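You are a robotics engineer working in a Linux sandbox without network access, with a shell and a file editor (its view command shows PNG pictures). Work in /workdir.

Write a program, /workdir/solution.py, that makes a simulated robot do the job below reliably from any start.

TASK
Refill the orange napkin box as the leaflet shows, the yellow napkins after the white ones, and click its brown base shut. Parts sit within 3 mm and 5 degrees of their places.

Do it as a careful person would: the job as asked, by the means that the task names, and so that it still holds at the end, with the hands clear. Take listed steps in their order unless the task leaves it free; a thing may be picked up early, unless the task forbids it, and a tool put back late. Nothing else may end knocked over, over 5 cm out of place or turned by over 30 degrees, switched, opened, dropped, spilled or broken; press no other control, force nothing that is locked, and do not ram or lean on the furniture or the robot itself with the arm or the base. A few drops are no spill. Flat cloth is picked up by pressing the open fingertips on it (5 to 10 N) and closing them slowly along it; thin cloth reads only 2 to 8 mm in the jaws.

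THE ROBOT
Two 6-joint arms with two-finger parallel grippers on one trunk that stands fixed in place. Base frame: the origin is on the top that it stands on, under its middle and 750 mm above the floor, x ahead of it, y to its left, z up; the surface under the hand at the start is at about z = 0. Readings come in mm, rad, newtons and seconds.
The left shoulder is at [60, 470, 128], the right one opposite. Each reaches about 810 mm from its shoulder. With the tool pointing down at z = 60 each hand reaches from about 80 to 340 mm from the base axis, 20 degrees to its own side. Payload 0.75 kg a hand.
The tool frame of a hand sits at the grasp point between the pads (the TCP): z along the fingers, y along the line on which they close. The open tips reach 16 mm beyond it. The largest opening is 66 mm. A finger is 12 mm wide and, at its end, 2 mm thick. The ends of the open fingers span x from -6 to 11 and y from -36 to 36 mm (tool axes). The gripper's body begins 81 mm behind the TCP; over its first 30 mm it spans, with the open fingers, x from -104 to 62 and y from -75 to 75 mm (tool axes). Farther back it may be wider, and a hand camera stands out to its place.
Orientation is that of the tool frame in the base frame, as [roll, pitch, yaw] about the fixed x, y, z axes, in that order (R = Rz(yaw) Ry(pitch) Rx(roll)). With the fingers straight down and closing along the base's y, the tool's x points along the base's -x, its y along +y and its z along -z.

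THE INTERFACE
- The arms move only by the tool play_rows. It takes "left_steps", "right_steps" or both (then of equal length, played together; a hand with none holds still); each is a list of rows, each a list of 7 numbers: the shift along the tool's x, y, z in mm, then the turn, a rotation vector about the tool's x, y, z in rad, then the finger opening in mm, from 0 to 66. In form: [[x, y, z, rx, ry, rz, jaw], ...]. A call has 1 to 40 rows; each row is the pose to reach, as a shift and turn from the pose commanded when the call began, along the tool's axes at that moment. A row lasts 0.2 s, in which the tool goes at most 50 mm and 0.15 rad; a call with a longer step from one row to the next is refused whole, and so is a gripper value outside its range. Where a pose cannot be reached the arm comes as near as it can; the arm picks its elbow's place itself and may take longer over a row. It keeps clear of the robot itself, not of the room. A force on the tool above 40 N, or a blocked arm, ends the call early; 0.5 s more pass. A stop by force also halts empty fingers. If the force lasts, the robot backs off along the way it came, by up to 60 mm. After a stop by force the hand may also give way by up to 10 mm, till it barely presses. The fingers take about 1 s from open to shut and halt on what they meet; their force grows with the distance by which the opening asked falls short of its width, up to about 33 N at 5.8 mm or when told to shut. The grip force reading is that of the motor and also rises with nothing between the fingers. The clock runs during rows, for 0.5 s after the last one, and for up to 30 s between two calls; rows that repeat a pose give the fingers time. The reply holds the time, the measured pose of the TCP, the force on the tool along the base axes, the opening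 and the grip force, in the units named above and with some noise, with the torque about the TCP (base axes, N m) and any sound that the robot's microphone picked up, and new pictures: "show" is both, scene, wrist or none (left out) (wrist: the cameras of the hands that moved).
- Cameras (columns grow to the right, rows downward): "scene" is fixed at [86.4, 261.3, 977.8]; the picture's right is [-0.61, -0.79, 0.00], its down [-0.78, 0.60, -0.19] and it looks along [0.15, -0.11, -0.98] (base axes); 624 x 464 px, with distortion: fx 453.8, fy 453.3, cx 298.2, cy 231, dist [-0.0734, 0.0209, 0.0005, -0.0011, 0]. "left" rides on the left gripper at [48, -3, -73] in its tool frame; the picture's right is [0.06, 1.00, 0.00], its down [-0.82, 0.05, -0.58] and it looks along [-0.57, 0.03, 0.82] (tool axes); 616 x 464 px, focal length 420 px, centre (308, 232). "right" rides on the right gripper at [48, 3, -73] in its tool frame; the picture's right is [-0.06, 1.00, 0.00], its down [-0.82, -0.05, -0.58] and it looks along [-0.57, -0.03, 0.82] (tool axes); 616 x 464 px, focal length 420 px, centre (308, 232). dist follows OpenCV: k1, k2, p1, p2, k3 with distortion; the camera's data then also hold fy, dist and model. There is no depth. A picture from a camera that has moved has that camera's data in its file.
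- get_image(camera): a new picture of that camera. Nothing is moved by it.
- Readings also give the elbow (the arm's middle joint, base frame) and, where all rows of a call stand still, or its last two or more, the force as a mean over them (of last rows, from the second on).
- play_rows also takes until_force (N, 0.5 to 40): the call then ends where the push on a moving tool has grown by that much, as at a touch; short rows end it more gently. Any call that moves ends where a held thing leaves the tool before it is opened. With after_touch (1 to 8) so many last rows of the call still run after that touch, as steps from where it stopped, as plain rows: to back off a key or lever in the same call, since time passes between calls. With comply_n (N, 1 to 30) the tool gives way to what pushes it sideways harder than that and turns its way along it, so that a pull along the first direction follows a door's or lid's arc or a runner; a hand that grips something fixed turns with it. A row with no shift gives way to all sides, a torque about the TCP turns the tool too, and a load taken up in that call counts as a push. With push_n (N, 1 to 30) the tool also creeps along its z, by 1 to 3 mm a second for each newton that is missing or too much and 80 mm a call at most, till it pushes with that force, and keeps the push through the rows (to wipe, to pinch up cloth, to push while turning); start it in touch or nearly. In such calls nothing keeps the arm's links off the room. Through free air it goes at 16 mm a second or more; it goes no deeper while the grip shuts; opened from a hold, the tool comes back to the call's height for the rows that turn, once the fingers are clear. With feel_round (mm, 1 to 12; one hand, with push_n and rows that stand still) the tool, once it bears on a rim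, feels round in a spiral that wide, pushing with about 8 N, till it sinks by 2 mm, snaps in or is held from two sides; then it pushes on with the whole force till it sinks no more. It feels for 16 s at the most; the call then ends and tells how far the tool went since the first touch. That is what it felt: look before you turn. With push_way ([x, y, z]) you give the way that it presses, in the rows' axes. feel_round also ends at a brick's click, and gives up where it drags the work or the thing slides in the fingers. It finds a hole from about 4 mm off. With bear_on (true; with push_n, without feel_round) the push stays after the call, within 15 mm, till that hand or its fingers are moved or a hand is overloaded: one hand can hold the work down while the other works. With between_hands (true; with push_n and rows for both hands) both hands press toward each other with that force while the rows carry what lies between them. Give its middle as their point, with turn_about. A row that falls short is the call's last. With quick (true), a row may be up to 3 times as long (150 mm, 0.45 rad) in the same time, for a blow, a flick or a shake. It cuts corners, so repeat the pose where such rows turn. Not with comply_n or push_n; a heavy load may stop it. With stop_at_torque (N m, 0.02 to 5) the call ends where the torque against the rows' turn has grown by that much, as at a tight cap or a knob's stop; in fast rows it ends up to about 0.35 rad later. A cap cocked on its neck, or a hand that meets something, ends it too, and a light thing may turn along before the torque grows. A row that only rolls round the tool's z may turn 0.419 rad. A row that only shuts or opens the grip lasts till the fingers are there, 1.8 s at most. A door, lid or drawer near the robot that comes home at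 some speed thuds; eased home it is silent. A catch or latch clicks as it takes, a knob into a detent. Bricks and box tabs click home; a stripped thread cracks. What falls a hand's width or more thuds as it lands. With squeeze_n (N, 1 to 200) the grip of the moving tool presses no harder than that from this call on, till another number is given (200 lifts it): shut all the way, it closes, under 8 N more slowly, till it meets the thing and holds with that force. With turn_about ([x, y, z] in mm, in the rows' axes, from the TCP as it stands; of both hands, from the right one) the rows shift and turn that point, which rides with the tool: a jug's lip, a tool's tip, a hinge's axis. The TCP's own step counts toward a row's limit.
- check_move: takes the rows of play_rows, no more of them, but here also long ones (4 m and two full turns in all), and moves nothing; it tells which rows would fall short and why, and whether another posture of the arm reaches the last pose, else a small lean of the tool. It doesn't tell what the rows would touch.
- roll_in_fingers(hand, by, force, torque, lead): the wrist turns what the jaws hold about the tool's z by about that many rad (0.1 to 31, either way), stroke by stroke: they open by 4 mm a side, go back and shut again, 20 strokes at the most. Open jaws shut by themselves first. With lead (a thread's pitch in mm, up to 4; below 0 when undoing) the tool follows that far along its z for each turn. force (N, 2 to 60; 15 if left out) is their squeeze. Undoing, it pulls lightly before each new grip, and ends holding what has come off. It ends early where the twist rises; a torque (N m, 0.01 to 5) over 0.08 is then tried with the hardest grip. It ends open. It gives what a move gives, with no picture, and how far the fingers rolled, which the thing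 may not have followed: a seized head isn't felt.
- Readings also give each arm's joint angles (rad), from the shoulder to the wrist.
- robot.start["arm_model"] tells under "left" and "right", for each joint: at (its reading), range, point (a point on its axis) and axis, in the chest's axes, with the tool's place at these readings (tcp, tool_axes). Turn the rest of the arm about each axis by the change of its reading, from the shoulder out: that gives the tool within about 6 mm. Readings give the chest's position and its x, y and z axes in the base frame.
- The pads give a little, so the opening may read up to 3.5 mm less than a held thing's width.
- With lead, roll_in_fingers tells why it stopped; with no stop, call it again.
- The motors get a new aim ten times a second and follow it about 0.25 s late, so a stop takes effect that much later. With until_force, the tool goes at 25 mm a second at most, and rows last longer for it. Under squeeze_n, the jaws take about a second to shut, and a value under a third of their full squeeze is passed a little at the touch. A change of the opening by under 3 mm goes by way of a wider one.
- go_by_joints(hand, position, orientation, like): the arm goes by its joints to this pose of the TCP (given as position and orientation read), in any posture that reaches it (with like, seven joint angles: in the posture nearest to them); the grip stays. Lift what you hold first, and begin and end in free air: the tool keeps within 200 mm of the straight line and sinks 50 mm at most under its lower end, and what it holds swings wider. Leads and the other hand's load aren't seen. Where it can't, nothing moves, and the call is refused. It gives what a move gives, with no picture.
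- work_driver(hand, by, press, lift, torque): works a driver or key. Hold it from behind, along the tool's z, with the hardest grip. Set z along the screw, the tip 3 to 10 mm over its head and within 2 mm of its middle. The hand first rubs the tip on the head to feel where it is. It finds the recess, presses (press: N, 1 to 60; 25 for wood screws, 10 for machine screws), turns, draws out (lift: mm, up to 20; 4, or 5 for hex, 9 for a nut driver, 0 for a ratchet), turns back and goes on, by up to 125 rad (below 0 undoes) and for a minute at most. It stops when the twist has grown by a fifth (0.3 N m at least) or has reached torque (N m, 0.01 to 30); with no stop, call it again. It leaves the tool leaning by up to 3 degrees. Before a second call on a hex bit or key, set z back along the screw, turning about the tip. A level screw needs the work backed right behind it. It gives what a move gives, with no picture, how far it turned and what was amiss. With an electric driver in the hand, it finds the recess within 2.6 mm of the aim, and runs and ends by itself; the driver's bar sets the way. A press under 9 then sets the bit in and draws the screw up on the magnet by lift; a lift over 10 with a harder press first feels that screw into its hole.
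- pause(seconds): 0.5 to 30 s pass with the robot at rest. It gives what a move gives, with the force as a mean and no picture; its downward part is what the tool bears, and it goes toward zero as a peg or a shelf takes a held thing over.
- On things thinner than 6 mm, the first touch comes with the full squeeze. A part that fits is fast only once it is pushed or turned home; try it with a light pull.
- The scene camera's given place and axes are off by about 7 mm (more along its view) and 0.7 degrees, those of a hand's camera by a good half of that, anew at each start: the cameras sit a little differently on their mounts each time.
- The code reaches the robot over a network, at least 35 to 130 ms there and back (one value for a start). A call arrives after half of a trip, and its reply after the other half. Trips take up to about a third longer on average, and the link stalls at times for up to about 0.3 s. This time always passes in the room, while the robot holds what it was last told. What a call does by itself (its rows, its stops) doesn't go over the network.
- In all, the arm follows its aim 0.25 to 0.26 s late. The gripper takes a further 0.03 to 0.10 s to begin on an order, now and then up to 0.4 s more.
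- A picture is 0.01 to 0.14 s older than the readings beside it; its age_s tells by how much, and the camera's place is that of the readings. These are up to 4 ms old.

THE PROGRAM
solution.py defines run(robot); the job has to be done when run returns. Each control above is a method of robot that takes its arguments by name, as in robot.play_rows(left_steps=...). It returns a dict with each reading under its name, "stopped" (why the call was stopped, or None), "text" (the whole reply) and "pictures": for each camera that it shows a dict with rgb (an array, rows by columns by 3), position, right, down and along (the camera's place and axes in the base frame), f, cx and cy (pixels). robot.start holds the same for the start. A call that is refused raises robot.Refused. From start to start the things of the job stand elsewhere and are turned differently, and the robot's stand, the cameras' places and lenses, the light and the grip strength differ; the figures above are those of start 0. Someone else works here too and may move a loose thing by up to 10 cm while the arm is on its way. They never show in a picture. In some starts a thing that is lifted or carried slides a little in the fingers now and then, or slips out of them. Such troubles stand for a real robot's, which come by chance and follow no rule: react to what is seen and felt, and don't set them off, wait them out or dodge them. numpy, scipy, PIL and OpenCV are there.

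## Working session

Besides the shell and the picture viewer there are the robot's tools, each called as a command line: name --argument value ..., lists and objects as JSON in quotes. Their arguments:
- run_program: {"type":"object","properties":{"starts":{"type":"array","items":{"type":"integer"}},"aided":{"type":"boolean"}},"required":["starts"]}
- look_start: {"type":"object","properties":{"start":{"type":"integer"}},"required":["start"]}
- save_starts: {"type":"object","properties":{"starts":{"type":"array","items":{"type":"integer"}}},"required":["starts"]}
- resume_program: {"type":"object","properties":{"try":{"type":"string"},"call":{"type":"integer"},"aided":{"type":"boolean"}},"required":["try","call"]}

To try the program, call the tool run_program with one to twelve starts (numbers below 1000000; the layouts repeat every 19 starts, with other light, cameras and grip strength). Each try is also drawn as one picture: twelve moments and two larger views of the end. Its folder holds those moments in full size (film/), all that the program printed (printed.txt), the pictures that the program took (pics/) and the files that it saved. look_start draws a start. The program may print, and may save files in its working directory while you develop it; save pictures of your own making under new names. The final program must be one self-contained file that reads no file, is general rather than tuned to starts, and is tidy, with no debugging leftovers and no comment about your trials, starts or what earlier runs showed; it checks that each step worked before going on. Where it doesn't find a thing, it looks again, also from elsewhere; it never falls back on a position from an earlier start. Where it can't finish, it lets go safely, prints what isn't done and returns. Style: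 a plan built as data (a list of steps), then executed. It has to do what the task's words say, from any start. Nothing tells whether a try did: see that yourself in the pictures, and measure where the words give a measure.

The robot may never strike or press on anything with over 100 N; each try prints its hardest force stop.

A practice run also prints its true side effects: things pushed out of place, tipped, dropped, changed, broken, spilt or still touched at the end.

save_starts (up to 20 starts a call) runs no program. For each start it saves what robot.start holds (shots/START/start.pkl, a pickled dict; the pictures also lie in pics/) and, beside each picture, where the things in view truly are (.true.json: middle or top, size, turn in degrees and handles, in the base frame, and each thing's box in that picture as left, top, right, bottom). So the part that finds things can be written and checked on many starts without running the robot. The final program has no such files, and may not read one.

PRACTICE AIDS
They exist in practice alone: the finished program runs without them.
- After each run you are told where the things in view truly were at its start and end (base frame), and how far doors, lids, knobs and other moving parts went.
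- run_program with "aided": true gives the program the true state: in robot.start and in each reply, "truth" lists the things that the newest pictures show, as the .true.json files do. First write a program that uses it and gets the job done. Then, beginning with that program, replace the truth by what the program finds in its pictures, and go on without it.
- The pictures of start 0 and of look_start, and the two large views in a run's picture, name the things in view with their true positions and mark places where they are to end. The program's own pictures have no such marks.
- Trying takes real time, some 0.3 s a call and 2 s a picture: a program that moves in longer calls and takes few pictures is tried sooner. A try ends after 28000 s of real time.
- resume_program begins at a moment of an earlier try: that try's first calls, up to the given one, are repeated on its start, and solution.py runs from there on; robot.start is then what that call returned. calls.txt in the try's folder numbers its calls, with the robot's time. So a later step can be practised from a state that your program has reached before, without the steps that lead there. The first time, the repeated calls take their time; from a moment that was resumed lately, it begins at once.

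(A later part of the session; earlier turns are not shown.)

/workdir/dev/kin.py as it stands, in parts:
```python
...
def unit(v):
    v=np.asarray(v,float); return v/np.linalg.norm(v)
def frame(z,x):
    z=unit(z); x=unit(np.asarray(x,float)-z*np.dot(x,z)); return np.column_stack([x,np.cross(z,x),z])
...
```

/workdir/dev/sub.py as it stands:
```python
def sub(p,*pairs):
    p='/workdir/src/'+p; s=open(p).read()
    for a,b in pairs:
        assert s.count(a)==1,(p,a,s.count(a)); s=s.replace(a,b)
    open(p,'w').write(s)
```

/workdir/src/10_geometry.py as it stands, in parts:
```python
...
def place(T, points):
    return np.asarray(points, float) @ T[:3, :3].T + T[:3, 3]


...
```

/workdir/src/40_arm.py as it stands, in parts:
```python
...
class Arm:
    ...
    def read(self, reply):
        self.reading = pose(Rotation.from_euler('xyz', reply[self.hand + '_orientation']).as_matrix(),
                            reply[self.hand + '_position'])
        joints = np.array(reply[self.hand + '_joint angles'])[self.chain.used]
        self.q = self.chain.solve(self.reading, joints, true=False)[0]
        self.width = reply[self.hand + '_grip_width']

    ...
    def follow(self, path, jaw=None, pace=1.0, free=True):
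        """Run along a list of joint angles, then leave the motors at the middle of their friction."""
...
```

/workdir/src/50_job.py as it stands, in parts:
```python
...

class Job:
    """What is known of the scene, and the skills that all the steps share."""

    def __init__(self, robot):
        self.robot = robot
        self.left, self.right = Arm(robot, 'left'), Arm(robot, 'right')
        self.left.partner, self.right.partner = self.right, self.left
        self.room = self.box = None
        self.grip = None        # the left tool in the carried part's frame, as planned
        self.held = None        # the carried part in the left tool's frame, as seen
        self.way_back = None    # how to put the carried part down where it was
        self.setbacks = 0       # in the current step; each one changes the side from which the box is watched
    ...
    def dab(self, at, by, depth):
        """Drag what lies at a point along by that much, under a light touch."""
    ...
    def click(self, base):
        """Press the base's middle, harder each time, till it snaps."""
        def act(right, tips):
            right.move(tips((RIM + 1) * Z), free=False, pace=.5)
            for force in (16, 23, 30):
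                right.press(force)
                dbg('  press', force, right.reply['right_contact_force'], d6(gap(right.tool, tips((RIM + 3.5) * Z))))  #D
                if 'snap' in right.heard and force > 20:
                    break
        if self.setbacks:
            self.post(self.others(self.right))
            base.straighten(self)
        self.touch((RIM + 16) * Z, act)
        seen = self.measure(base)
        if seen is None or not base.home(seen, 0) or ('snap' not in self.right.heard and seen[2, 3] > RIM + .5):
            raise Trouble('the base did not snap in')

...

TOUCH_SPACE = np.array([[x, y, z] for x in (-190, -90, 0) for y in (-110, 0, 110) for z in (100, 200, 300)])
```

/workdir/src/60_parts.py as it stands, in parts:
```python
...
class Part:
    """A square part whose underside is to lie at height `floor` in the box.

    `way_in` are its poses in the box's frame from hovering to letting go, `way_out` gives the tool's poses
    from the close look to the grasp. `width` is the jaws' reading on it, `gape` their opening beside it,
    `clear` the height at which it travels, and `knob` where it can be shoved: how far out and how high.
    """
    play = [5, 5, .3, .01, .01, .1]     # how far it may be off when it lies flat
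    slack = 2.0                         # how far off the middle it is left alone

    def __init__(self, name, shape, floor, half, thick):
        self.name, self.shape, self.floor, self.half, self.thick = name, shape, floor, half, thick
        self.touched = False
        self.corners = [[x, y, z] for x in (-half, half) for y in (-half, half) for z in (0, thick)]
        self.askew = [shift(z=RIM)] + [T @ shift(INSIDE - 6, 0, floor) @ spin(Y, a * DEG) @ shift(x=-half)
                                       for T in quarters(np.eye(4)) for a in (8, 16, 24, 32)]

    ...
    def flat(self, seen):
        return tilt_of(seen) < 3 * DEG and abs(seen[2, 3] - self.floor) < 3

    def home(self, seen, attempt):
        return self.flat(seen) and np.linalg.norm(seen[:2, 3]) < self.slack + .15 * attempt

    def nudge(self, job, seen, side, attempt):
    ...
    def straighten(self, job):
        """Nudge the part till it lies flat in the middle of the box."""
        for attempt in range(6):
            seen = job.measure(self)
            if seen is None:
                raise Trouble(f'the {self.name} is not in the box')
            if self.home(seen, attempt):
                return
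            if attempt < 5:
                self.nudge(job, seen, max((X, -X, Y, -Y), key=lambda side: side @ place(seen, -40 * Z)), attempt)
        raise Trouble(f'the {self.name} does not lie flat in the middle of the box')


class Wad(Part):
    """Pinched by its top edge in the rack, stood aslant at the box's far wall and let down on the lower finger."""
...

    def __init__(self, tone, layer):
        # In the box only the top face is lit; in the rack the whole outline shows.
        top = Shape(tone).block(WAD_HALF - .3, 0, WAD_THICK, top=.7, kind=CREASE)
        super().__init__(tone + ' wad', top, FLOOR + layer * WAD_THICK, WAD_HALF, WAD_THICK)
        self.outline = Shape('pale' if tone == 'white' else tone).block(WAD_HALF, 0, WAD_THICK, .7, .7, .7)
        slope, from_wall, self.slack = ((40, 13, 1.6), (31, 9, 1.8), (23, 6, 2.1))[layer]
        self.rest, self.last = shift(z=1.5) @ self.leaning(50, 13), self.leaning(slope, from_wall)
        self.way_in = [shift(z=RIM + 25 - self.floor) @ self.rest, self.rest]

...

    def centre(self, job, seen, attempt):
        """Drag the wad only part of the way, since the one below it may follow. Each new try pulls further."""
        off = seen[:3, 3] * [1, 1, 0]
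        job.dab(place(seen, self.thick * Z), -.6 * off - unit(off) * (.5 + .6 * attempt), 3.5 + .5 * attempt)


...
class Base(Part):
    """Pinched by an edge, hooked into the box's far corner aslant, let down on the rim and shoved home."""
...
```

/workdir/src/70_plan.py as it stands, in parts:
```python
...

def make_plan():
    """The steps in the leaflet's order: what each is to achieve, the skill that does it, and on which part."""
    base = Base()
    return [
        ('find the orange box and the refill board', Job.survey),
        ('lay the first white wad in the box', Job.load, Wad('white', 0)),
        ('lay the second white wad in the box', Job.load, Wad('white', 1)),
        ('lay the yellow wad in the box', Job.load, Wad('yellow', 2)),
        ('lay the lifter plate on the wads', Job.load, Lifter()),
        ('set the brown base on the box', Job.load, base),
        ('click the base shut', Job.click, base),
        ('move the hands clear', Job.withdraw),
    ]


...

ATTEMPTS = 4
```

```bash
cd /workdir && sed -i -E "s/doubt = \[15, 15, [0-9.]+, .01, .01, .1\]/doubt = [15, 15, 2, .01, .01, .1]/" src/50_job.py && python3 - <<'E'
exec(open('/workdir/dev/sub.py').read())
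sub('60_parts.py',
("""    def home(self, seen, attempt):
        return self.flat(seen) and np.linalg.norm(seen[:2, 3]) < self.slack + .15 * attempt
""","""    def offsets(self, job, seen):
        \"\"\"How far off the box's middle this part lies, and any part that moves with it.\"\"\"
        return seen[None, :3, 3] * [1, 1, 0]

    def home(self, job, seen, attempt):
        return self.flat(seen) and np.linalg.norm(self.offsets(job, seen), axis=1).max() < self.slack + .15 * attempt
"""),
("            if self.home(seen, attempt):","            if self.home(job, seen, attempt):"),
("    def __init__(self, tone, layer):\n","    def __init__(self, tone, layer, below=None):\n"),
("        slope, from_wall, self.slack = ((40, 13, 1.6), (31, 9, 1.8), (23, 6, 2.1))[layer]\n",
 "        self.below, self.offset, self.stagger = below, None, None\n        slope, from_wall = ((40, 13), (31, 9), (23, 6))[layer]\n"),
("""    def centre(self, job, seen, attempt):
        \"\"\"Drag the wad only part of the way, since the one below it may follow. Each new try pulls further.\"\"\"
        off = seen[:3, 3] * [1, 1, 0]
        job.dab(place(seen, self.thick * Z), -.6 * off - unit(off) * (.5 + .6 * attempt), 3.5 + .5 * attempt)
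""","""    def offsets(self, job, seen):
        \"\"\"A white wad clings to the white one below it, so those two are centred as a pair.\"\"\"
        R = job.box[:3, :3]
        self.offset = R @ seen[:3, 3] * [1, 1, 0]
        if self.stagger is None:
            self.stagger = self.below.offset - self.offset if self.below else np.zeros(3)
        return np.array([self.offset, self.offset + self.stagger]) @ R

    def centre(self, job, seen, attempt):
        off = self.offsets(job, seen).mean(0)
        job.dab(place(seen, self.thick * Z), -off - unit(off) * (.3 + .5 * attempt), 3.5 + .5 * attempt)
"""),
("    def home(self, seen, attempt):\n        return np.abs","    def home(self, job, seen, attempt):\n        return np.abs"),
("    slack = 2.0                         #","    slack = 1.9                         #"),
)
sub('50_job.py',("base.home(seen, 0)","base.home(self, seen, 0)"))
sub('70_plan.py',("    base = Base()\n","    first, base = Wad('white', 0), Base()\n"),
("Job.load, Wad('white', 0)),","Job.load, first),"),("Wad('white', 1)),","Wad('white', 1, below=first)),"))
s=open('/workdir/src/70_plan.py').read()
s=s.replace("\n\nATTEMPTS = 4","").replace("def make_plan():","ATTEMPTS = 4\n\n\ndef make_plan():")
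open('/workdir/src/70_plan.py','w').write(s.rstrip('\n')+'\n')
s=open('/workdir/src/50_job.py').read()
line="TOUCH_SPACE = np.array([[x, y, z] for x in (-190, -90, 0) for y in (-110, 0, 110) for z in (100, 200, 300)])"
s=s.replace("\n\n"+line,"").replace("class Job:","# The room that the right hand needs for its touches and that the left one may be in, in the box's frame.\n"+line+"\n\n\nclass Job:")
open('/workdir/src/50_job.py','w').write(s.rstrip('\n')+'\n')
E
python3 dev/build.py; cat dev/build.py; cat dev/state.py; cat dev/dbg.py | head -70
```

```text
import sys,glob,re
def build(final=False,extra=None):
    parts=[open(f).read() for f in sorted(glob.glob('/workdir/src/*.py'))]
    s=''.join(parts)
    if final: return ''.join(l for l in s.splitlines(True) if not l.rstrip().endswith('#D'))
    s=parts[0]+open('/workdir/dev/dbg.py').read()+''.join(parts[1:])
    if extra: s+='\n'+open(extra).read()
    s+='''
_run=run
def run(robot):
    spy=Spy(robot)
    try: _run(spy)
    except Exception as e:
        import traceback; print('CRASH', repr(e), [(f.name, f.lineno) for f in traceback.extract_tb(e.__traceback__)][1:])
    finally: spy.dump()
''' if 'def run(' in s else ''
    return s
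if __name__=='__main__':
    a=sys.argv[1:] 
    open('/workdir/solution.py','w').write(build(a==['final'],a[0] if a and a[0]!='final' else None))
# state.py RUN CALL extra.py : replay a run offline up to that call, embed the job's state and build with extra.py
import sys,glob,pickle,zlib,base64,os,types
sys.path.insert(0,'/workdir/dev')
from build import build
run,N,extra=sys.argv[1],int(sys.argv[2]),sys.argv[3]
d=glob.glob('/workdir/runs/'+run+'*')[0]; f=f'{d}/state_{N}.pkl'
if not os.path.exists(f):
    start,log=pickle.load(open(d+'/log.pkl','rb'))
    class Stop(BaseException): pass
    class Replay:
        class Refused(Exception): pass
        def __init__(s): s.start=start; s.i=0
        def __getattr__(s,name):
            def g(**k):
                if s.i>=N: raise Stop
                if log[s.i][0]!=name: raise s.Refused('replayed')
                s.i+=1; return log[s.i-1][2]
            return g
    g={'__name__':'sol'}; exec(compile(open(d+'/solution.py').read(),'sol','exec'),g); g['_DBG']['on']=False
    try: g['_run'](Replay())
    except Stop:
        tb=sys.exc_info()[2]; job=None
        while tb:
            job=job or tb.tb_frame.f_locals.get('job'); tb=tb.tb_next
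    memo={}
    def flat(o):
        if type(o).__name__ in g and hasattr(o,'__dict__'):
            if id(o) not in memo:
                memo[id(o)]={'__cls':type(o).__name__}
                memo[id(o)].update({k:flat(v) for k,v in o.__dict__.items() if k not in('robot','reply')})
            return memo[id(o)]
        return o
    pickle.dump(flat(job),open(f,'wb'))
blob=base64.b64encode(zlib.compress(open(f,'rb').read())).decode()
open('/tmp/extra.py','w').write(f'''
def restore(robot):
    import zlib, base64
    memo = {{}}
    def make(d):
        if isinstance(d, dict) and '__cls' in d:
            if id(d) not in memo:
                o = memo[id(d)] = object.__new__(globals()[d['__cls']])
                o.__dict__.update({{k: make(v) for k, v in d.items() if k != '__cls'}}); o.robot = robot; o.reply = robot.start
            return memo[id(d)]
        return d
    return make(_pk.loads(zlib.decompress(base64.b64decode({blob!r}))))
'''+open(extra).read())
open('/workdir/solution.py','w').write(build(False,'/tmp/extra.py'))
import pickle as _pk, os as _os
from PIL import Image as _Im
np.set_printoptions(precision=1, suppress=True, linewidth=200)
_DBG = {'n': 0, 'log': [], 'on': True, 'last': None, 'truth': {}, 'out': []}
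def dbg_draw(view, fits, scale=2):
    im = cv2.resize(view.raw, None, fx=scale, fy=scale, interpolation=cv2.INTER_CUBIC).copy()
    for f in fits:
        if hasattr(f, 'dots'):
            for u, c in zip(*f.dots):
                cv2.circle(im, tuple(((u + .5) * scale - .5).round().astype(int).tolist()), 1, (0, 255, 0) if c > .3 else (255, 0, 255), -1)
    return im
def dbg_fit(view, shape, fit):
    if not _DBG['on']: return
    view.fits = getattr(view, 'fits', []) + [fit]
    if not hasattr(view, 'name'):
        _DBG['n'] += 1; view.name = 'fit_%03d_c%03d.jpg' % (_DBG['n'], len(_DBG['log']))
    _Im.fromarray(dbg_draw(view, view.fits)).save(view.name, quality=88)
def dbg(*a):
    _DBG['out'].append(' '.join(['[%d]' % len(_DBG['log'])] + [str(np.round(x, 2) if isinstance(x, (float, np.floating)) else x) for x in a]))
def d6(d): return '%s %s' % (np.round(d[:3], 1), np.round(d[3:] / DEG, 1))
def dbg_truth(*names):
    T = _DBG['last'] or []
    box = [t for t in T if t['name'] == 'orange napkin box'] or _DBG.get('box')
    if not box: return
    _DBG['box'] = box; b = box[0]
    for t in T:
        if any(n in t['name'] for n in names) and 'centre' in t:
            d = np.subtract(t['centre'], b['centre'])
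            if np.hypot(*d[:2]) < 150: dbg('   truth', t['name'], 'rel', d + [0, 0, 30], 'yaw', (t['yaw'] - b['yaw'] + 45) % 90 - 45, 'tilt', t['tilt'], 'box', b['centre'], b['yaw'])
class Spy:
    def __init__(s, robot):
        s._r = robot; s.start = robot.start; s.Refused = robot.Refused; _DBG['last'] = robot.start.get('truth')
    def __getattr__(s, name):
        f = getattr(s._r, name)
        def g(**k):
            r = f(**k); _DBG['log'].append((name, k, r))
            if r.get('truth'): _DBG['last'] = r['truth']
            extra = [l for l in r['text'].split('\n') if not l.startswith(('left_', 'right_', 'chest', 'time_s', 'left joints', 'right joints', 'stops so far', 'taken', 'truth', 'pictures'))]
            if extra and name != 'check_move': dbg('   TEXT', extra)
            return r
        return g
    def dump(s): open('dbg.txt', 'w').write('\n'.join(_DBG['out']) + '\n'); _pk.dump((s.start, _DBG['log']), open('log.pkl', 'wb'))
```

run_program --starts '[200,201,202,203,204,205,206,207]'

```text
start 200: the program ran to its end; ended at 447 s after 235 calls; force stops 0; side effects: none; picture: runs/021_start200/film.png
truly, at the start (base frame, mm): orange napkin box middle [236.0, -81.0, 30.0], turned 66.0 degrees; white napkin wad middle [249.0, 429.0, 61.0], turned -85.0 degrees; white napkin wad middle [252.0, 381.0, 61.0], turned -85.0 degrees; yellow napkin wad middle [255.0, 333.0, 61.0], turned -85.0 degrees; lifter plate middle [217.0, 239.0, 15.0], turned 102.0 degrees; brown snap base middle [267.0, 97.0, 36.0], turned -87.0 degrees; spray bottle middle [540.0, -610.0, 135.0], turned 110.0 degrees; standing paper napkin middle [299.0, -290.0, 90.0], its own corners [[298.0, -258.0, 40.0], [303.0, -322.0, 40.0], [305.0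, -332.0, 138.0], [292.0, -248.0, 138.0]], 8% lying open; sponge middle [510.0, -460.0, 16.0]; open paper napkin middle [290.0, -530.0, 1.0], its own corners [[193.0, -418.0, 0.0], [178.0, -627.0, 0.0], [387.0, -642.0, 0.0], [402.0, -433.0, 0.0]], 100% lying open; refill board middle [260.0, 239.0, 19.0], turned -87.0 degrees; full napkin box middle [300.0, -290.0, 35.0], turned -82.0 degrees; pepper shaker middle [530.0, -320.0, 44.0], turned -90.0 degrees; napkin box base middle [442.0, 426.0, 7.0], turned -87.0 degrees; boxed napkin stack middle [300.0, -290.0, 22.0]; full napkin box base middle [300.0, -290.0, 7.0], turned -82.0 degrees
truly, at the end (base frame, mm): orange napkin box middle [237.0, -78.0, 30.0], turned 65.0 degrees; lifter plate middle [237.0, -79.0, 51.0], turned 156.0 degrees; brown snap base middle [237.0, -78.0, 58.0], turned -115.0 degrees; standing paper napkin middle [299.0, -290.0, 90.0], its own corners [[298.0, -258.0, 40.0], [303.0, -322.0, 40.0], [305.0, -332.0, 138.0], [292.0, -248.0, 138.0]], 8% lying open; full napkin box middle [300.0, -290.0, 35.0], turned -82.0 degrees; open paper napkin middle [290.0, -530.0, 1.0], its own corners [[193.0, -418.0, 0.0], [178.0, -627.0, 0.0], [387.0, -642.0, 0.0], [402.0, -433.0, 0.0]], 100% lying open; boxed napkin stack middle [300.0, -290.0, 22.0]; full napkin box base middle [300.0, -290.0, 7.0], turned -82.0 degrees; refill board middle [260.0, 239.0, 19.0], turned -87.0 degrees; napkin box base middle [442.0, 426.0, 7.0], turned -87.0 degrees; napkin wrapper middle [238.0, 688.0, 19.0]; sponge middle [510.0, -460.0, 16.0]; napkin stack middle [235.0, 696.0, 17.0]; spray bottle trigger middle [553.0, -644.0, 225.0], turned to -0.0 degrees (shut 0.0, open 20.0); pepper shaker middle [530.0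, -320.0, 44.0], turned -90.0 degrees; spray bottle middle [540.0, -610.0, 135.0], turned 110.0 degrees
truly, parts that move: spray bottle trigger turns from 0 (shut) to 20 (open) degrees: -0 at the start, -0 to -0 on the way, -0 at the end
The box is refilled and its base is shut.

start 201: the program ran to its end; ended at 353 s after 192 calls; force stops 0; side effects: none; picture: runs/021_start201/film.png
truly, at the start (base frame, mm): orange napkin box middle [175.0, -116.0, 30.0], turned -84.0 degrees; white napkin wad middle [249.0, 435.0, 61.0], turned -83.0 degrees; white napkin wad middle [253.0, 387.0, 61.0], turned -83.0 degrees; yellow napkin wad middle [257.0, 339.0, 61.0], turned -83.0 degrees; lifter plate middle [193.0, 239.0, 15.0], turned 128.0 degrees; brown snap base middle [275.0, 104.0, 36.0], turned -86.0 degrees; napkin box base middle [452.0, 376.0, 7.0], turned -86.0 degrees; spray bottle middle [540.0, -610.0, 135.0], turned 110.0 degrees; sponge middle [510.0, -460.0, 16.0]; standing paper napkin middle [299.0, -290.0, 90.0], its own corners [[298.0, -258.0, 40.0], [303.0, -322.0, 40.0], [305.0, -332.0, 138.0], [292.0, -248.0, 138.0]], 8% lying open; open paper napkin middle [290.0, -530.0, 1.0], its own corners [[193.0, -418.0, 0.0], [178.0, -627.0, 0.0], [387.0, -642.0, 0.0], [402.0, -433.0, 0.0]], 100% lying open; full napkin box middle [300.0, -290.0, 35.0], turned -82.0 degrees; pepper shaker middle [530.0, -320.0, 44.0], turned -90.0 degrees; refill board middle [264.0, 246.0, 19.0], turned -86.0 degrees; boxed napkin stack middle [300.0, -290.0, 22.0]; full napkin box base middle [300.0, -290.0, 7.0], turned -82.0 degrees
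truly, at the end (base frame, mm): orange napkin box middle [175.0, -120.0, 30.0], turned -83.0 degrees; lifter plate middle [175.0, -121.0, 51.0], turned -173.0 degrees; brown snap base middle [175.0, -120.0, 58.0], turned -83.0 degrees; standing paper napkin middle [299.0, -290.0, 90.0], its own corners [[298.0, -258.0, 40.0], [303.0, -322.0, 40.0], [305.0, -332.0, 138.0], [292.0, -248.0, 138.0]], 8% lying open; full napkin box middle [300.0, -290.0, 35.0], turned -82.0 degrees; open paper napkin middle [290.0, -530.0, 1.0], its own corners [[193.0, -418.0, 0.0], [178.0, -627.0, 0.0], [387.0, -642.0, 0.0], [402.0, -433.0, 0.0]], 100% lying open; boxed napkin stack middle [300.0, -290.0, 22.0]; full napkin box base middle [300.0, -290.0, 7.0], turned -82.0 degrees; refill board middle [264.0, 246.0, 19.0], turned -86.0 degrees; napkin box base middle [452.0, 376.0, 7.0], turned -86.0 degrees; napkin wrapper middle [238.0, 688.0, 19.0]; napkin stack middle [235.0, 696.0, 17.0]; sponge middle [510.0, -460.0, 16.0]; spray bottle trigger middle [553.0, -644.0, 225.0], turned to -0.0 degrees (shut 0.0, open 20.0); pepper shaker middle [530.0, -320.0, 44.0], turned -90.0 degrees; spray bottle middle [540.0, -610.0, 135.0], turned 110.0 degrees
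truly, parts that move: spray bottle trigger turns from 0 (shut) to 20 (open) degrees: -0 at the start, -0 to -0 on the way, -0 at the end
The box is refilled and its base is shut.

start 202: the program ran to its end; ended at 371 s after 201 calls; force stops 0; side effects: none; picture: runs/021_start202/film.png
truly, at the start (base frame, mm): orange napkin box middle [229.0, -112.0, 30.0], turned 59.0 degrees; white napkin wad middle [289.0, 416.0, 61.0], turned -93.0 degrees; white napkin wad middle [285.0, 368.0, 61.0], turned -93.0 degrees; yellow napkin wad middle [280.0, 320.0, 61.0], turned -93.0 degrees; lifter plate middle [213.0, 227.0, 15.0], turned 144.0 degrees; brown snap base middle [259.0, 85.0, 36.0], turned -95.0 degrees; napkin box base middle [452.0, 424.0, 7.0], turned -91.0 degrees; napkin box leaflet middle [500.0, 82.0, 133.0], turned -94.0 degrees; standing paper napkin middle [299.0, -290.0, 90.0], its own corners [[298.0, -258.0, 40.0], [303.0, -322.0, 40.0], [305.0, -332.0, 138.0], [292.0, -248.0, 138.0]], 8% lying open; full napkin box middle [300.0, -290.0, 35.0], turned -82.0 degrees; refill board middle [272.0, 226.0, 19.0], turned -95.0 degrees; boxed napkin stack middle [300.0, -290.0, 22.0]; napkin box middle [609.0, 396.0, 30.0], turned -98.0 degrees; full napkin box base middle [300.0, -290.0, 7.0], turned -82.0 degrees; salt shaker middle [520.0, -250.0, 44.0], turned -90.0 degrees; pepper shaker middle [530.0, -320.0, 44.0], turned -90.0 degrees
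truly, at the end (base frame, mm): orange napkin box middle [230.0, -112.0, 30.0], turned 60.0 degrees; lifter plate middle [229.0, -112.0, 51.0], turned 150.0 degrees; brown snap base middle [230.0, -112.0, 58.0], turned -120.0 degrees; standing paper napkin middle [299.0, -290.0, 90.0], its own corners [[298.0, -258.0, 40.0], [303.0, -322.0, 40.0], [305.0, -332.0, 138.0], [292.0, -248.0, 138.0]], 8% lying open; full napkin box middle [300.0, -290.0, 35.0], turned -82.0 degrees; boxed napkin stack middle [300.0, -290.0, 22.0]; open paper napkin middle [290.0, -530.0, 1.0], its own corners [[193.0, -418.0, 0.0], [178.0, -627.0, 0.0], [387.0, -642.0, 0.0], [402.0, -433.0, 0.0]], 100% lying open; full napkin box base middle [300.0, -290.0, 7.0], turned -82.0 degrees; refill board middle [272.0, 227.0, 19.0], turned -95.0 degrees; napkin box base middle [452.0, 424.0, 7.0], turned -91.0 degrees; napkin wrapper middle [238.0, 688.0, 19.0]; napkin stack middle [235.0, 696.0, 17.0]; sponge middle [510.0, -460.0, 16.0]; pepper shaker middle [530.0, -320.0, 44.0], turned -90.0 degrees; spray bottle middle [540.0, -610.0, 135.0], turned 110.0 degrees; salt shaker middle [520.0, -250.0, 44.0], turned -90.0 degrees
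The box is refilled and its base is shut.

start 203: the program ran to its end; ended at 419 s after 216 calls; force stops 0; side effects: none; picture: runs/021_start203/film.png
truly, at the start (base frame, mm): orange napkin box middle [259.0, -107.0, 30.0], turned -35.0 degrees; white napkin wad middle [244.0, 415.0, 61.0], turned -83.0 degrees; white napkin wad middle [248.0, 367.0, 61.0], turned -83.0 degrees; yellow napkin wad middle [252.0, 319.0, 61.0], turned -83.0 degrees; lifter plate middle [202.0, 192.0, 15.0], turned -66.0 degrees; brown snap base middle [270.0, 84.0, 36.0], turned -85.0 degrees; refill board middle [259.0, 225.0, 19.0], turned -85.0 degrees; napkin box base middle [446.0, 399.0, 7.0], turned -92.0 degrees; napkin box leaflet middle [514.0, 29.0, 133.0], turned -95.0 degrees; standing paper napkin middle [299.0, -290.0, 90.0], its own corners [[298.0, -258.0, 40.0], [303.0, -322.0, 40.0], [305.0, -332.0, 138.0], [292.0, -248.0, 138.0]], 8% lying open; full napkin box middle [300.0, -290.0, 35.0], turned -82.0 degrees; boxed napkin stack middle [300.0, -290.0, 22.0]; napkin box middle [602.0, 370.0, 30.0], turned -98.0 degrees; full napkin box base middle [300.0, -290.0, 7.0], turned -82.0 degrees; pepper shaker middle [530.0, -320.0, 44.0], turned -90.0 degrees
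truly, at the end (base frame, mm): orange napkin box middle [258.0, -109.0, 30.0], turned -35.0 degrees; lifter plate middle [257.0, -110.0, 51.0], turned -35.0 degrees; brown snap base middle [258.0, -109.0, 58.0], turned -125.0 degrees; standing paper napkin middle [299.0, -290.0, 90.0], its own corners [[298.0, -258.0, 40.0], [303.0, -322.0, 40.0], [305.0, -332.0, 138.0], [292.0, -248.0, 138.0]], 8% lying open; full napkin box middle [300.0, -290.0, 35.0], turned -82.0 degrees; open paper napkin middle [290.0, -530.0, 1.0], its own corners [[193.0, -418.0, 0.0], [178.0, -627.0, 0.0], [387.0, -642.0, 0.0], [402.0, -433.0, 0.0]], 100% lying open; boxed napkin stack middle [300.0, -290.0, 22.0]; full napkin box base middle [300.0, -290.0, 7.0], turned -82.0 degrees; napkin box base middle [446.0, 399.0, 7.0], turned -92.0 degrees; refill board middle [259.0, 226.0, 19.0], turned -85.0 degrees; napkin wrapper middle [238.0, 688.0, 19.0]; sponge middle [510.0, -460.0, 16.0]; pepper shaker middle [530.0, -320.0, 44.0], turned -90.0 degrees; spray bottle middle [540.0, -610.0, 135.0], turned 110.0 degrees; salt shaker middle [520.0, -250.0, 44.0], turned -90.0 degrees; napkin box middle [602.0, 370.0, 30.0], turned -98.0 degrees
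The box is refilled and its base is shut.

start 204: the program ran to its end; ended at 410 s after 217 calls; force stops 0; side effects: none; picture: runs/021_start204/film.png
truly, at the start (base frame, mm): orange napkin box middle [339.0, -72.0, 30.0], turned 67.0 degrees; white napkin wad middle [317.0, 455.0, 61.0], turned -90.0 degrees; white napkin wad middle [318.0, 407.0, 61.0], turned -90.0 degrees; yellow napkin wad middle [318.0, 359.0, 61.0], turned -90.0 degrees; lifter plate middle [341.0, 245.0, 15.0], turned 143.0 degrees; brown snap base middle [321.0, 123.0, 36.0], turned -89.0 degrees; refill board middle [320.0, 265.0, 19.0], turned -89.0 degrees; standing paper napkin middle [349.0, -240.0, 90.0], its own corners [[348.0, -208.0, 40.0], [353.0, -272.0, 40.0], [355.0, -282.0, 138.0], [342.0, -198.0, 138.0]], 8% lying open; napkin box leaflet middle [537.0, 100.0, 133.0], turned -89.0 degrees; full napkin box middle [350.0, -240.0, 35.0], turned -82.0 degrees; boxed napkin stack middle [350.0, -240.0, 22.0]; full napkin box base middle [350.0, -240.0, 7.0], turned -82.0 degrees; napkin box base middle [489.0, 540.0, 7.0], turned -110.0 degrees; salt shaker middle [570.0, -200.0, 44.0], turned -90.0 degrees; napkin box middle [627.0, 463.0, 30.0], turned -117.0 degrees; pepper shaker middle [580.0, -270.0, 44.0], turned -90.0 degrees
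truly, at the end (base frame, mm): orange napkin box middle [342.0, -71.0, 30.0], turned 67.0 degrees; brown snap base middle [342.0, -71.0, 58.0], turned -113.0 degrees; standing paper napkin middle [349.0, -240.0, 90.0], its own corners [[348.0, -208.0, 40.0], [353.0, -272.0, 40.0], [355.0, -282.0, 138.0], [342.0, -198.0, 138.0]], 8% lying open; open paper napkin middle [340.0, -480.0, 1.0], its own corners [[243.0, -368.0, 0.0], [228.0, -577.0, 0.0], [437.0, -592.0, 0.0], [452.0, -383.0, 0.0]], 100% lying open; full napkin box middle [350.0, -240.0, 35.0], turned -82.0 degrees; refill board middle [320.0, 266.0, 19.0], turned -89.0 degrees; boxed napkin stack middle [350.0, -240.0, 22.0]; full napkin box base middle [350.0, -240.0, 7.0], turned -82.0 degrees; napkin box base middle [489.0, 540.0, 7.0], turned -110.0 degrees; napkin wrapper middle [288.0, 738.0, 19.0]; sponge middle [560.0, -410.0, 16.0]; napkin stack middle [285.0, 746.0, 17.0]; spray bottle middle [590.0, -560.0, 135.0], turned 110.0 degrees; pepper shaker middle [580.0, -270.0, 44.0], turned -90.0 degrees
The box is refilled and its base is shut.

start 205: the program ran to its end; ended at 381 s after 213 calls; force stops 0; side effects: none; picture: runs/021_start205/film.png
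truly, at the start (base frame, mm): orange napkin box middle [254.0, -29.0, 30.0], turned -100.0 degrees; white napkin wad middle [325.0, 481.0, 61.0], turned -93.0 degrees; white napkin wad middle [323.0, 433.0, 61.0], turned -93.0 degrees; yellow napkin wad middle [321.0, 385.0, 61.0], turned -93.0 degrees; lifter plate middle [337.0, 293.0, 15.0], turned -66.0 degrees; brown snap base middle [313.0, 150.0, 36.0], turned -92.0 degrees; open paper napkin middle [340.0, -480.0, 1.0], its own corners [[243.0, -368.0, 0.0], [228.0, -577.0, 0.0], [437.0, -592.0, 0.0], [452.0, -383.0, 0.0]], 100% lying open; spray bottle middle [590.0, -560.0, 135.0], turned 110.0 degrees; spray bottle trigger middle [603.0, -594.0, 225.0], turned to -0.0 degrees (shut 0.0, open 20.0); sponge middle [560.0, -410.0, 16.0]; standing paper napkin middle [349.0, -240.0, 90.0], its own corners [[348.0, -208.0, 40.0], [353.0, -272.0, 40.0], [355.0, -282.0, 138.0], [342.0, -198.0, 138.0]], 8% lying open; full napkin box middle [350.0, -240.0, 35.0], turned -82.0 degrees; boxed napkin stack middle [350.0, -240.0, 22.0]; full napkin box base middle [350.0, -240.0, 7.0], turned -82.0 degrees; pepper shaker middle [580.0, -270.0, 44.0], turned -90.0 degrees; refill board middle [318.0, 291.0, 19.0], turned -92.0 degrees
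truly, at the end (base frame, mm): orange napkin box middle [256.0, -27.0, 30.0], turned -100.0 degrees; lifter plate middle [257.0, -27.0, 51.0], turned -99.0 degrees; brown snap base middle [256.0, -27.0, 58.0], turned -100.0 degrees; standing paper napkin middle [349.0, -240.0, 90.0], its own corners [[348.0, -208.0, 40.0], [353.0, -272.0, 40.0], [355.0, -282.0, 138.0], [342.0, -198.0, 138.0]], 8% lying open; open paper napkin middle [340.0, -480.0, 1.0], its own corners [[243.0, -368.0, 0.0], [228.0, -577.0, 0.0], [437.0, -592.0, 0.0], [452.0, -383.0, 0.0]], 100% lying open; refill board middle [318.0, 291.0, 19.0], turned -92.0 degrees; full napkin box middle [350.0, -240.0, 35.0], turned -82.0 degrees; boxed napkin stack middle [350.0, -240.0, 22.0]; full napkin box base middle [350.0, -240.0, 7.0], turned -82.0 degrees; napkin box base middle [495.0, 433.0, 7.0], turned -86.0 degrees; spray bottle trigger middle [603.0, -594.0, 225.0], turned to -0.0 degrees (shut 0.0, open 20.0); napkin wrapper middle [288.0, 738.0, 19.0]; sponge middle [560.0, -410.0, 16.0]; napkin stack middle [285.0, 746.0, 17.0]; spray bottle middle [590.0, -560.0, 135.0], turned 110.0 degrees; pepper shaker middle [580.0, -270.0, 44.0], turned -90.0 degrees
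truly, parts that move: spray bottle trigger turns from 0 (shut) to 20 (open) degrees: -0 at the start, -0 to -0 on the way, -0 at the end
The box is refilled and its base is shut.

start 206: the program ran to its end; ended at 423 s after 222 calls; force stops 0; side effects: none; picture: runs/021_start206/film.png
truly, at the start (base frame, mm): orange napkin box middle [334.0, -40.0, 30.0], turned -82.0 degrees; white napkin wad middle [325.0, 484.0, 61.0], turned -92.0 degrees; white napkin wad middle [322.0, 436.0, 61.0], turned -92.0 degrees; yellow napkin wad middle [319.0, 389.0, 61.0], turned -92.0 degrees; lifter plate middle [275.0, 283.0, 15.0], turned -80.0 degrees; brown snap base middle [303.0, 153.0, 36.0], turned -94.0 degrees; open paper napkin middle [340.0, -480.0, 1.0], its own corners [[243.0, -368.0, 0.0], [228.0, -577.0, 0.0], [437.0, -592.0, 0.0], [452.0, -383.0, 0.0]], 100% lying open; spray bottle middle [590.0, -560.0, 135.0], turned 110.0 degrees; spray bottle trigger middle [603.0, -594.0, 225.0], turned to -0.0 degrees (shut 0.0, open 20.0); sponge middle [560.0, -410.0, 16.0]; standing paper napkin middle [349.0, -240.0, 90.0], its own corners [[348.0, -208.0, 40.0], [353.0, -272.0, 40.0], [355.0, -282.0, 138.0], [342.0, -198.0, 138.0]], 8% lying open; full napkin box middle [350.0, -240.0, 35.0], turned -82.0 degrees; boxed napkin stack middle [350.0, -240.0, 22.0]; full napkin box base middle [350.0, -240.0, 7.0], turned -82.0 degrees; pepper shaker middle [580.0, -270.0, 44.0], turned -90.0 degrees; refill board middle [312.0, 295.0, 19.0], turned -94.0 degrees
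truly, at the end (base frame, mm): orange napkin box middle [335.0, -40.0, 30.0], turned -82.0 degrees; lifter plate middle [335.0, -42.0, 51.0], turned -83.0 degrees; brown snap base middle [335.0, -40.0, 58.0], turned -82.0 degrees; standing paper napkin middle [349.0, -240.0, 90.0], its own corners [[348.0, -208.0, 40.0], [353.0, -272.0, 40.0], [355.0, -282.0, 138.0], [342.0, -198.0, 138.0]], 8% lying open; open paper napkin middle [340.0, -480.0, 1.0], its own corners [[243.0, -368.0, 0.0], [228.0, -577.0, 0.0], [437.0, -592.0, 0.0], [452.0, -383.0, 0.0]], 100% lying open; refill board middle [312.0, 295.0, 19.0], turned -94.0 degrees; full napkin box middle [350.0, -240.0, 35.0], turned -82.0 degrees; boxed napkin stack middle [350.0, -240.0, 22.0]; full napkin box base middle [350.0, -240.0, 7.0], turned -82.0 degrees; napkin box base middle [474.0, 459.0, 7.0], turned -87.0 degrees; napkin wrapper middle [288.0, 738.0, 19.0]; spray bottle trigger middle [603.0, -594.0, 225.0], turned to -0.0 degrees (shut 0.0, open 20.0); napkin stack middle [285.0, 746.0, 17.0]; sponge middle [560.0, -410.0, 16.0]; spray bottle middle [590.0, -560.0, 135.0], turned 110.0 degrees; pepper shaker middle [580.0, -270.0, 44.0], turned -90.0 degrees
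truly, parts that move: spray bottle trigger turns from 0 (shut) to 20 (open) degrees: -0 at the start, -0 to -0 on the way, -0 at the end
The box is refilled and its base is shut.

start 207: the program ran to its end; ended at 360 s after 201 calls; force stops 1, the hardest at 40 N; side effects: nb lifter is still touched; picture: runs/021_start207/film.png
truly, at the start (base frame, mm): orange napkin box middle [224.0, -131.0, 30.0], turned 79.0 degrees; white napkin wad middle [285.0, 410.0, 61.0], turned -93.0 degrees; white napkin wad middle [283.0, 362.0, 61.0], turned -93.0 degrees; yellow napkin wad middle [281.0, 314.0, 61.0], turned -93.0 degrees; lifter plate middle [278.0, 199.0, 15.0], turned -108.0 degrees; brown snap base middle [270.0, 78.0, 36.0], turned -93.0 degrees; refill board middle [277.0, 220.0, 19.0], turned -93.0 degrees; napkin box leaflet middle [503.0, 24.0, 133.0], turned -90.0 degrees; napkin box base middle [443.0, 370.0, 7.0], turned -87.0 degrees; standing paper napkin middle [299.0, -290.0, 90.0], its own corners [[298.0, -258.0, 40.0], [303.0, -322.0, 40.0], [305.0, -332.0, 138.0], [292.0, -248.0, 138.0]], 8% lying open; full napkin box middle [300.0, -290.0, 35.0], turned -82.0 degrees; boxed napkin stack middle [300.0, -290.0, 22.0]; full napkin box base middle [300.0, -290.0, 7.0], turned -82.0 degrees; napkin box middle [601.0, 353.0, 30.0], turned -94.0 degrees; salt shaker middle [520.0, -250.0, 44.0], turned -90.0 degrees; pepper shaker middle [530.0, -320.0, 44.0], turned -90.0 degrees
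truly, at the end (base frame, mm): orange napkin box middle [225.0, -129.0, 30.0], turned 79.0 degrees; yellow napkin wad middle [226.0, -129.0, 37.0], turned -102.0 degrees; lifter plate middle [329.0, 187.0, 121.0], turned -110.0 degrees; brown snap base middle [270.0, 78.0, 36.0], turned -93.0 degrees; standing paper napkin middle [299.0, -290.0, 90.0], its own corners [[298.0, -258.0, 40.0], [303.0, -322.0, 40.0], [305.0, -332.0, 138.0], [292.0, -248.0, 138.0]], 8% lying open; refill board middle [277.0, 220.0, 19.0], turned -93.0 degrees; full napkin box middle [300.0, -290.0, 35.0], turned -82.0 degrees; boxed napkin stack middle [300.0, -290.0, 22.0]; full napkin box base middle [300.0, -290.0, 7.0], turned -82.0 degrees; napkin box leaflet middle [503.0, 24.0, 133.0], turned -90.0 degrees; napkin box base middle [443.0, 370.0, 7.0], turned -87.0 degrees; salt shaker middle [520.0, -250.0, 44.0], turned -90.0 degrees; pepper shaker middle [530.0, -320.0, 44.0], turned -90.0 degrees; napkin box middle [601.0, 353.0, 30.0], turned -94.0 degrees; open paper napkin middle [290.0, -530.0, 1.0], its own corners [[193.0, -418.0, 0.0], [178.0, -627.0, 0.0], [387.0, -642.0, 0.0], [402.0, -433.0, 0.0]], 100% lying open; sponge middle [510.0, -460.0, 16.0]
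lay the lifter plate on the wads: the left arm finds no way: it found no way there; nothing moved
lay the lifter plate on the wads: the left arm finds no way: it found no way there; nothing moved
lay the lifter plate on the wads: the left arm was stopped: stopped (left hand): the force on the tool passed its limit at 40 N (the readings are from after the stop) (hand on the other arm); the commanded pose is now the measured one
lay the lifter plate on the wads: the left arm fell short
could not clear the hands: the left arm fell short
Not done: lay the lifter plate on the wads; set the brown base on the box; click the base shut; move the hands clear
```

```bash
cd /workdir && awk '/STEP lay the lifter/{f=1} f' runs/021_start207/dbg.txt | sed -e 's/\[ */[/g' -e 's/  */ /g' | cut -c1-170 | head -70
```

```text
[134] STEP lay the lifter plate on the wads
[135] go left 0.0 [49. -26. 121. -1. 88. 2.]
[135] route 0.0 1
[137] swing left [49. -26. 120. -0. 88. 2.] [0.6 3.9 -8.3 3.1 -0.2 -8.9] 265.3
[138] settled left [0.7 -1.5 0.9] [-0.2 0.1 -0. ]
[139] sight left 1.0 177.98 [-1. -13.8 3.1] [0.4 -0.1 -15.2]
[139] choose 1.3 [27. -1. 125. 29. 58. -96.] [71. 48. 41. 13. 73. -32.] side -101.87
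[139] go right 6.71 [39. -6. 103. 7. 86. -81.]
[139] route 31.92 2
[141] swing right [41. -34. 104. 10. 91. -58.] [-5.4 4.5 1.2 3.5 -0.8 -0.3] 272.2
[142] swing right [39. -6. 92. 7. 97. -80.] [-1.4 1.2 -3. 1.9 5. -2.7] 273.5
[143] settled right [-0.5 0.3 0.6] [-0. 0.1 0.2]
[144] sight right 0.99 185.0 [-0. 1.7 3.2] [0.5 0. 0.2]
[144] route 0.0 1
[145] swing left [28. -4. 122. 27. 63. -92.] [1.2 -1.7 -3.9 -4.4 5.1 9.3] 278.6
[146] settled left [1. 0.2 0.4] [-0.1 -0.1 0.2]
[147] lifter 0.93 157.67 [-1.7 -4.3 -1.4] [-0.3 -0.4 -0.1]
[148] settled left [0.9 -0.7 1.1] [-0.2 -0.1 -0.1]
[149] moved left [0.3 0.5 1.2] [0.1 -0.2 0. ]
[150] width 43.9
[151] moved left [-0.8 -1.7 -1.6] [-0.1 0.4 -0.3]
[151] route 166.58 2
[153] swing left [52. -4. 57. 18. 90. -52.] [-2.4 -4.8 4.2 3.6 -4.2 1.1] 294.9
[153] refused it found no way there; nothing moved
[154] swing left [61. 28. 31. 15. 96. -39.] [1.1 -9.3 6.9 -0.3 -3.6 -2.4] 296.4
[154] refused it found no way there; nothing moved
[155] swing left [66. 43. 18. 14. 99. -32.] [-0.1 -16.3 16.4 1.3 -7.7 -2.5] 297.5
[155] refused it found no way there; nothing moved
[155] TROUBLE the left arm finds no way: it found no way there; nothing moved
[156] swing right [39. -6. 103. 7. 86. -81.] [0. 0. 0. 0. 0. 0.] 298.4
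[157] swing left [66. 45. 16. 13. 99. -32.] [0.1 -4.7 9. -0.2 -7.8 1. ] 299.1
[157] go left 0.0 [13. -31. 113. -1. 101. 15.]
[157] route 46.79 2
[158] swing left [40. -8. 64. 7. 100. -9.] [0.4 -1.6 -4.8 3.4 0.9 -0.8] 301.0
[159] swing left [13. -31. 113. -1. 101. 15.] [4.7 -2.1 -4.1 -4.9 -2.5 2.5] 302.7
[160] settled left [-0.7 -0.1 0.8] [-0.1 -0.3 0. ]
[160] go right 0.0 [50. -13. 111. 1. 86. -45.]
[160] route 0.0 1
[161] swing right [50. -13. 111. 1. 86. -45.] [0.4 8.1 -0.5 -0.2 -0.7 -1.4] 306.2
[162] settled right [0.4 -0.9 -0.5] [-0.2 0. 0.1]
[163] sight right 1.0 218.0 [1.4 -3.1 -0.5] [0.1 -0.2 -0.2]
[163] STEP lay the lifter plate on the wads
[163] choose 1.29 [13. -31. 113. -1. 101. 15.] [71. 49. 39. 13. 74. -32.] side -102.0
[163] go right 6.63 [39. -7. 103. 8. 86. -82.]
[163] route 50.69 2
[165] swing right [44. -39. 96. 4. 97. -63.] [-5.5 5.6 0.4 3.9 0.1 1.6] 312.4
[166] swing right [38. -7. 93. 8. 96. -80.] [-2.1 -1.5 2.3 0.1 -0.2 3.7] 313.8
[167] settled right [-1. -0.5 -0.3] [0.1 0.2 -0.1]
[168] sight right 0.99 186.0 [-1.6 3.5 0.7] [0.3 0.1 0.2]
[168] route 127.98 2
[169] swing left [42. -6. 77. 6. 87. -8.] [-3.1 -2.7 2.6 1.8 2.3 2.5] 318.3
[169] refused it found no way there; nothing moved
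[170] swing left [56. 21. 58. 9. 81. -20.] [-2. -1.1 -3. 1. 7. 2.7] 319.7
[170] refused it found no way there; nothing moved
[171] swing left [63. 34. 50. 11. 77. -25.] [1. -8. 7.4 -1.2 -4.7 6.6] 320.8
[171] refused it found no way there; nothing moved
[171] TROUBLE the left arm finds no way: it found no way there; nothing moved
[172] swing right [39. -7. 103. 8. 86. -82.] [0. 0.5 -0.5 0. 0. 0.1] 321.6
[173] swing left [63. 34. 49. 11. 77. -25.] [-0. 0.3 -4.4 0.7 2.2 0.5] 322.4
[173] go left 0.0 [13. -31. 113. -1. 101. 15.]
[173] route 49.47 1
[174] swing left [13. -31. 113. -1. 101. 15.] [5.5 -0.1 -4.3 -4.2 -1.4 1.4] 324.5
[175] settled left [-0.2 -0.5 0.4] [-0. -0.1 0.2]
[175] go right 0.0 [50. -13. 111. 1. 86. -45.]
[175] route 0.0 1
[176] swing right [50. -13. 111. 1. 86. -45.] [3.3 12.2 -4.3 -1.9 -1.3 -0.4] 328.0
[177] settled right [-0.1 -0.3 -1.1] [-0.2 -0.1 -0.1]
[178] sight right 1.0 217.0 [1.9 -3.3 -0.6] [-0.1 -0.2 -0.1]
[178] STEP lay the lifter plate on the wads
[178] choose 1.31 [13. -31. 113. -1. 101. 15.] [71. 49. 39. 13. 74. -32.] side -101.95
```

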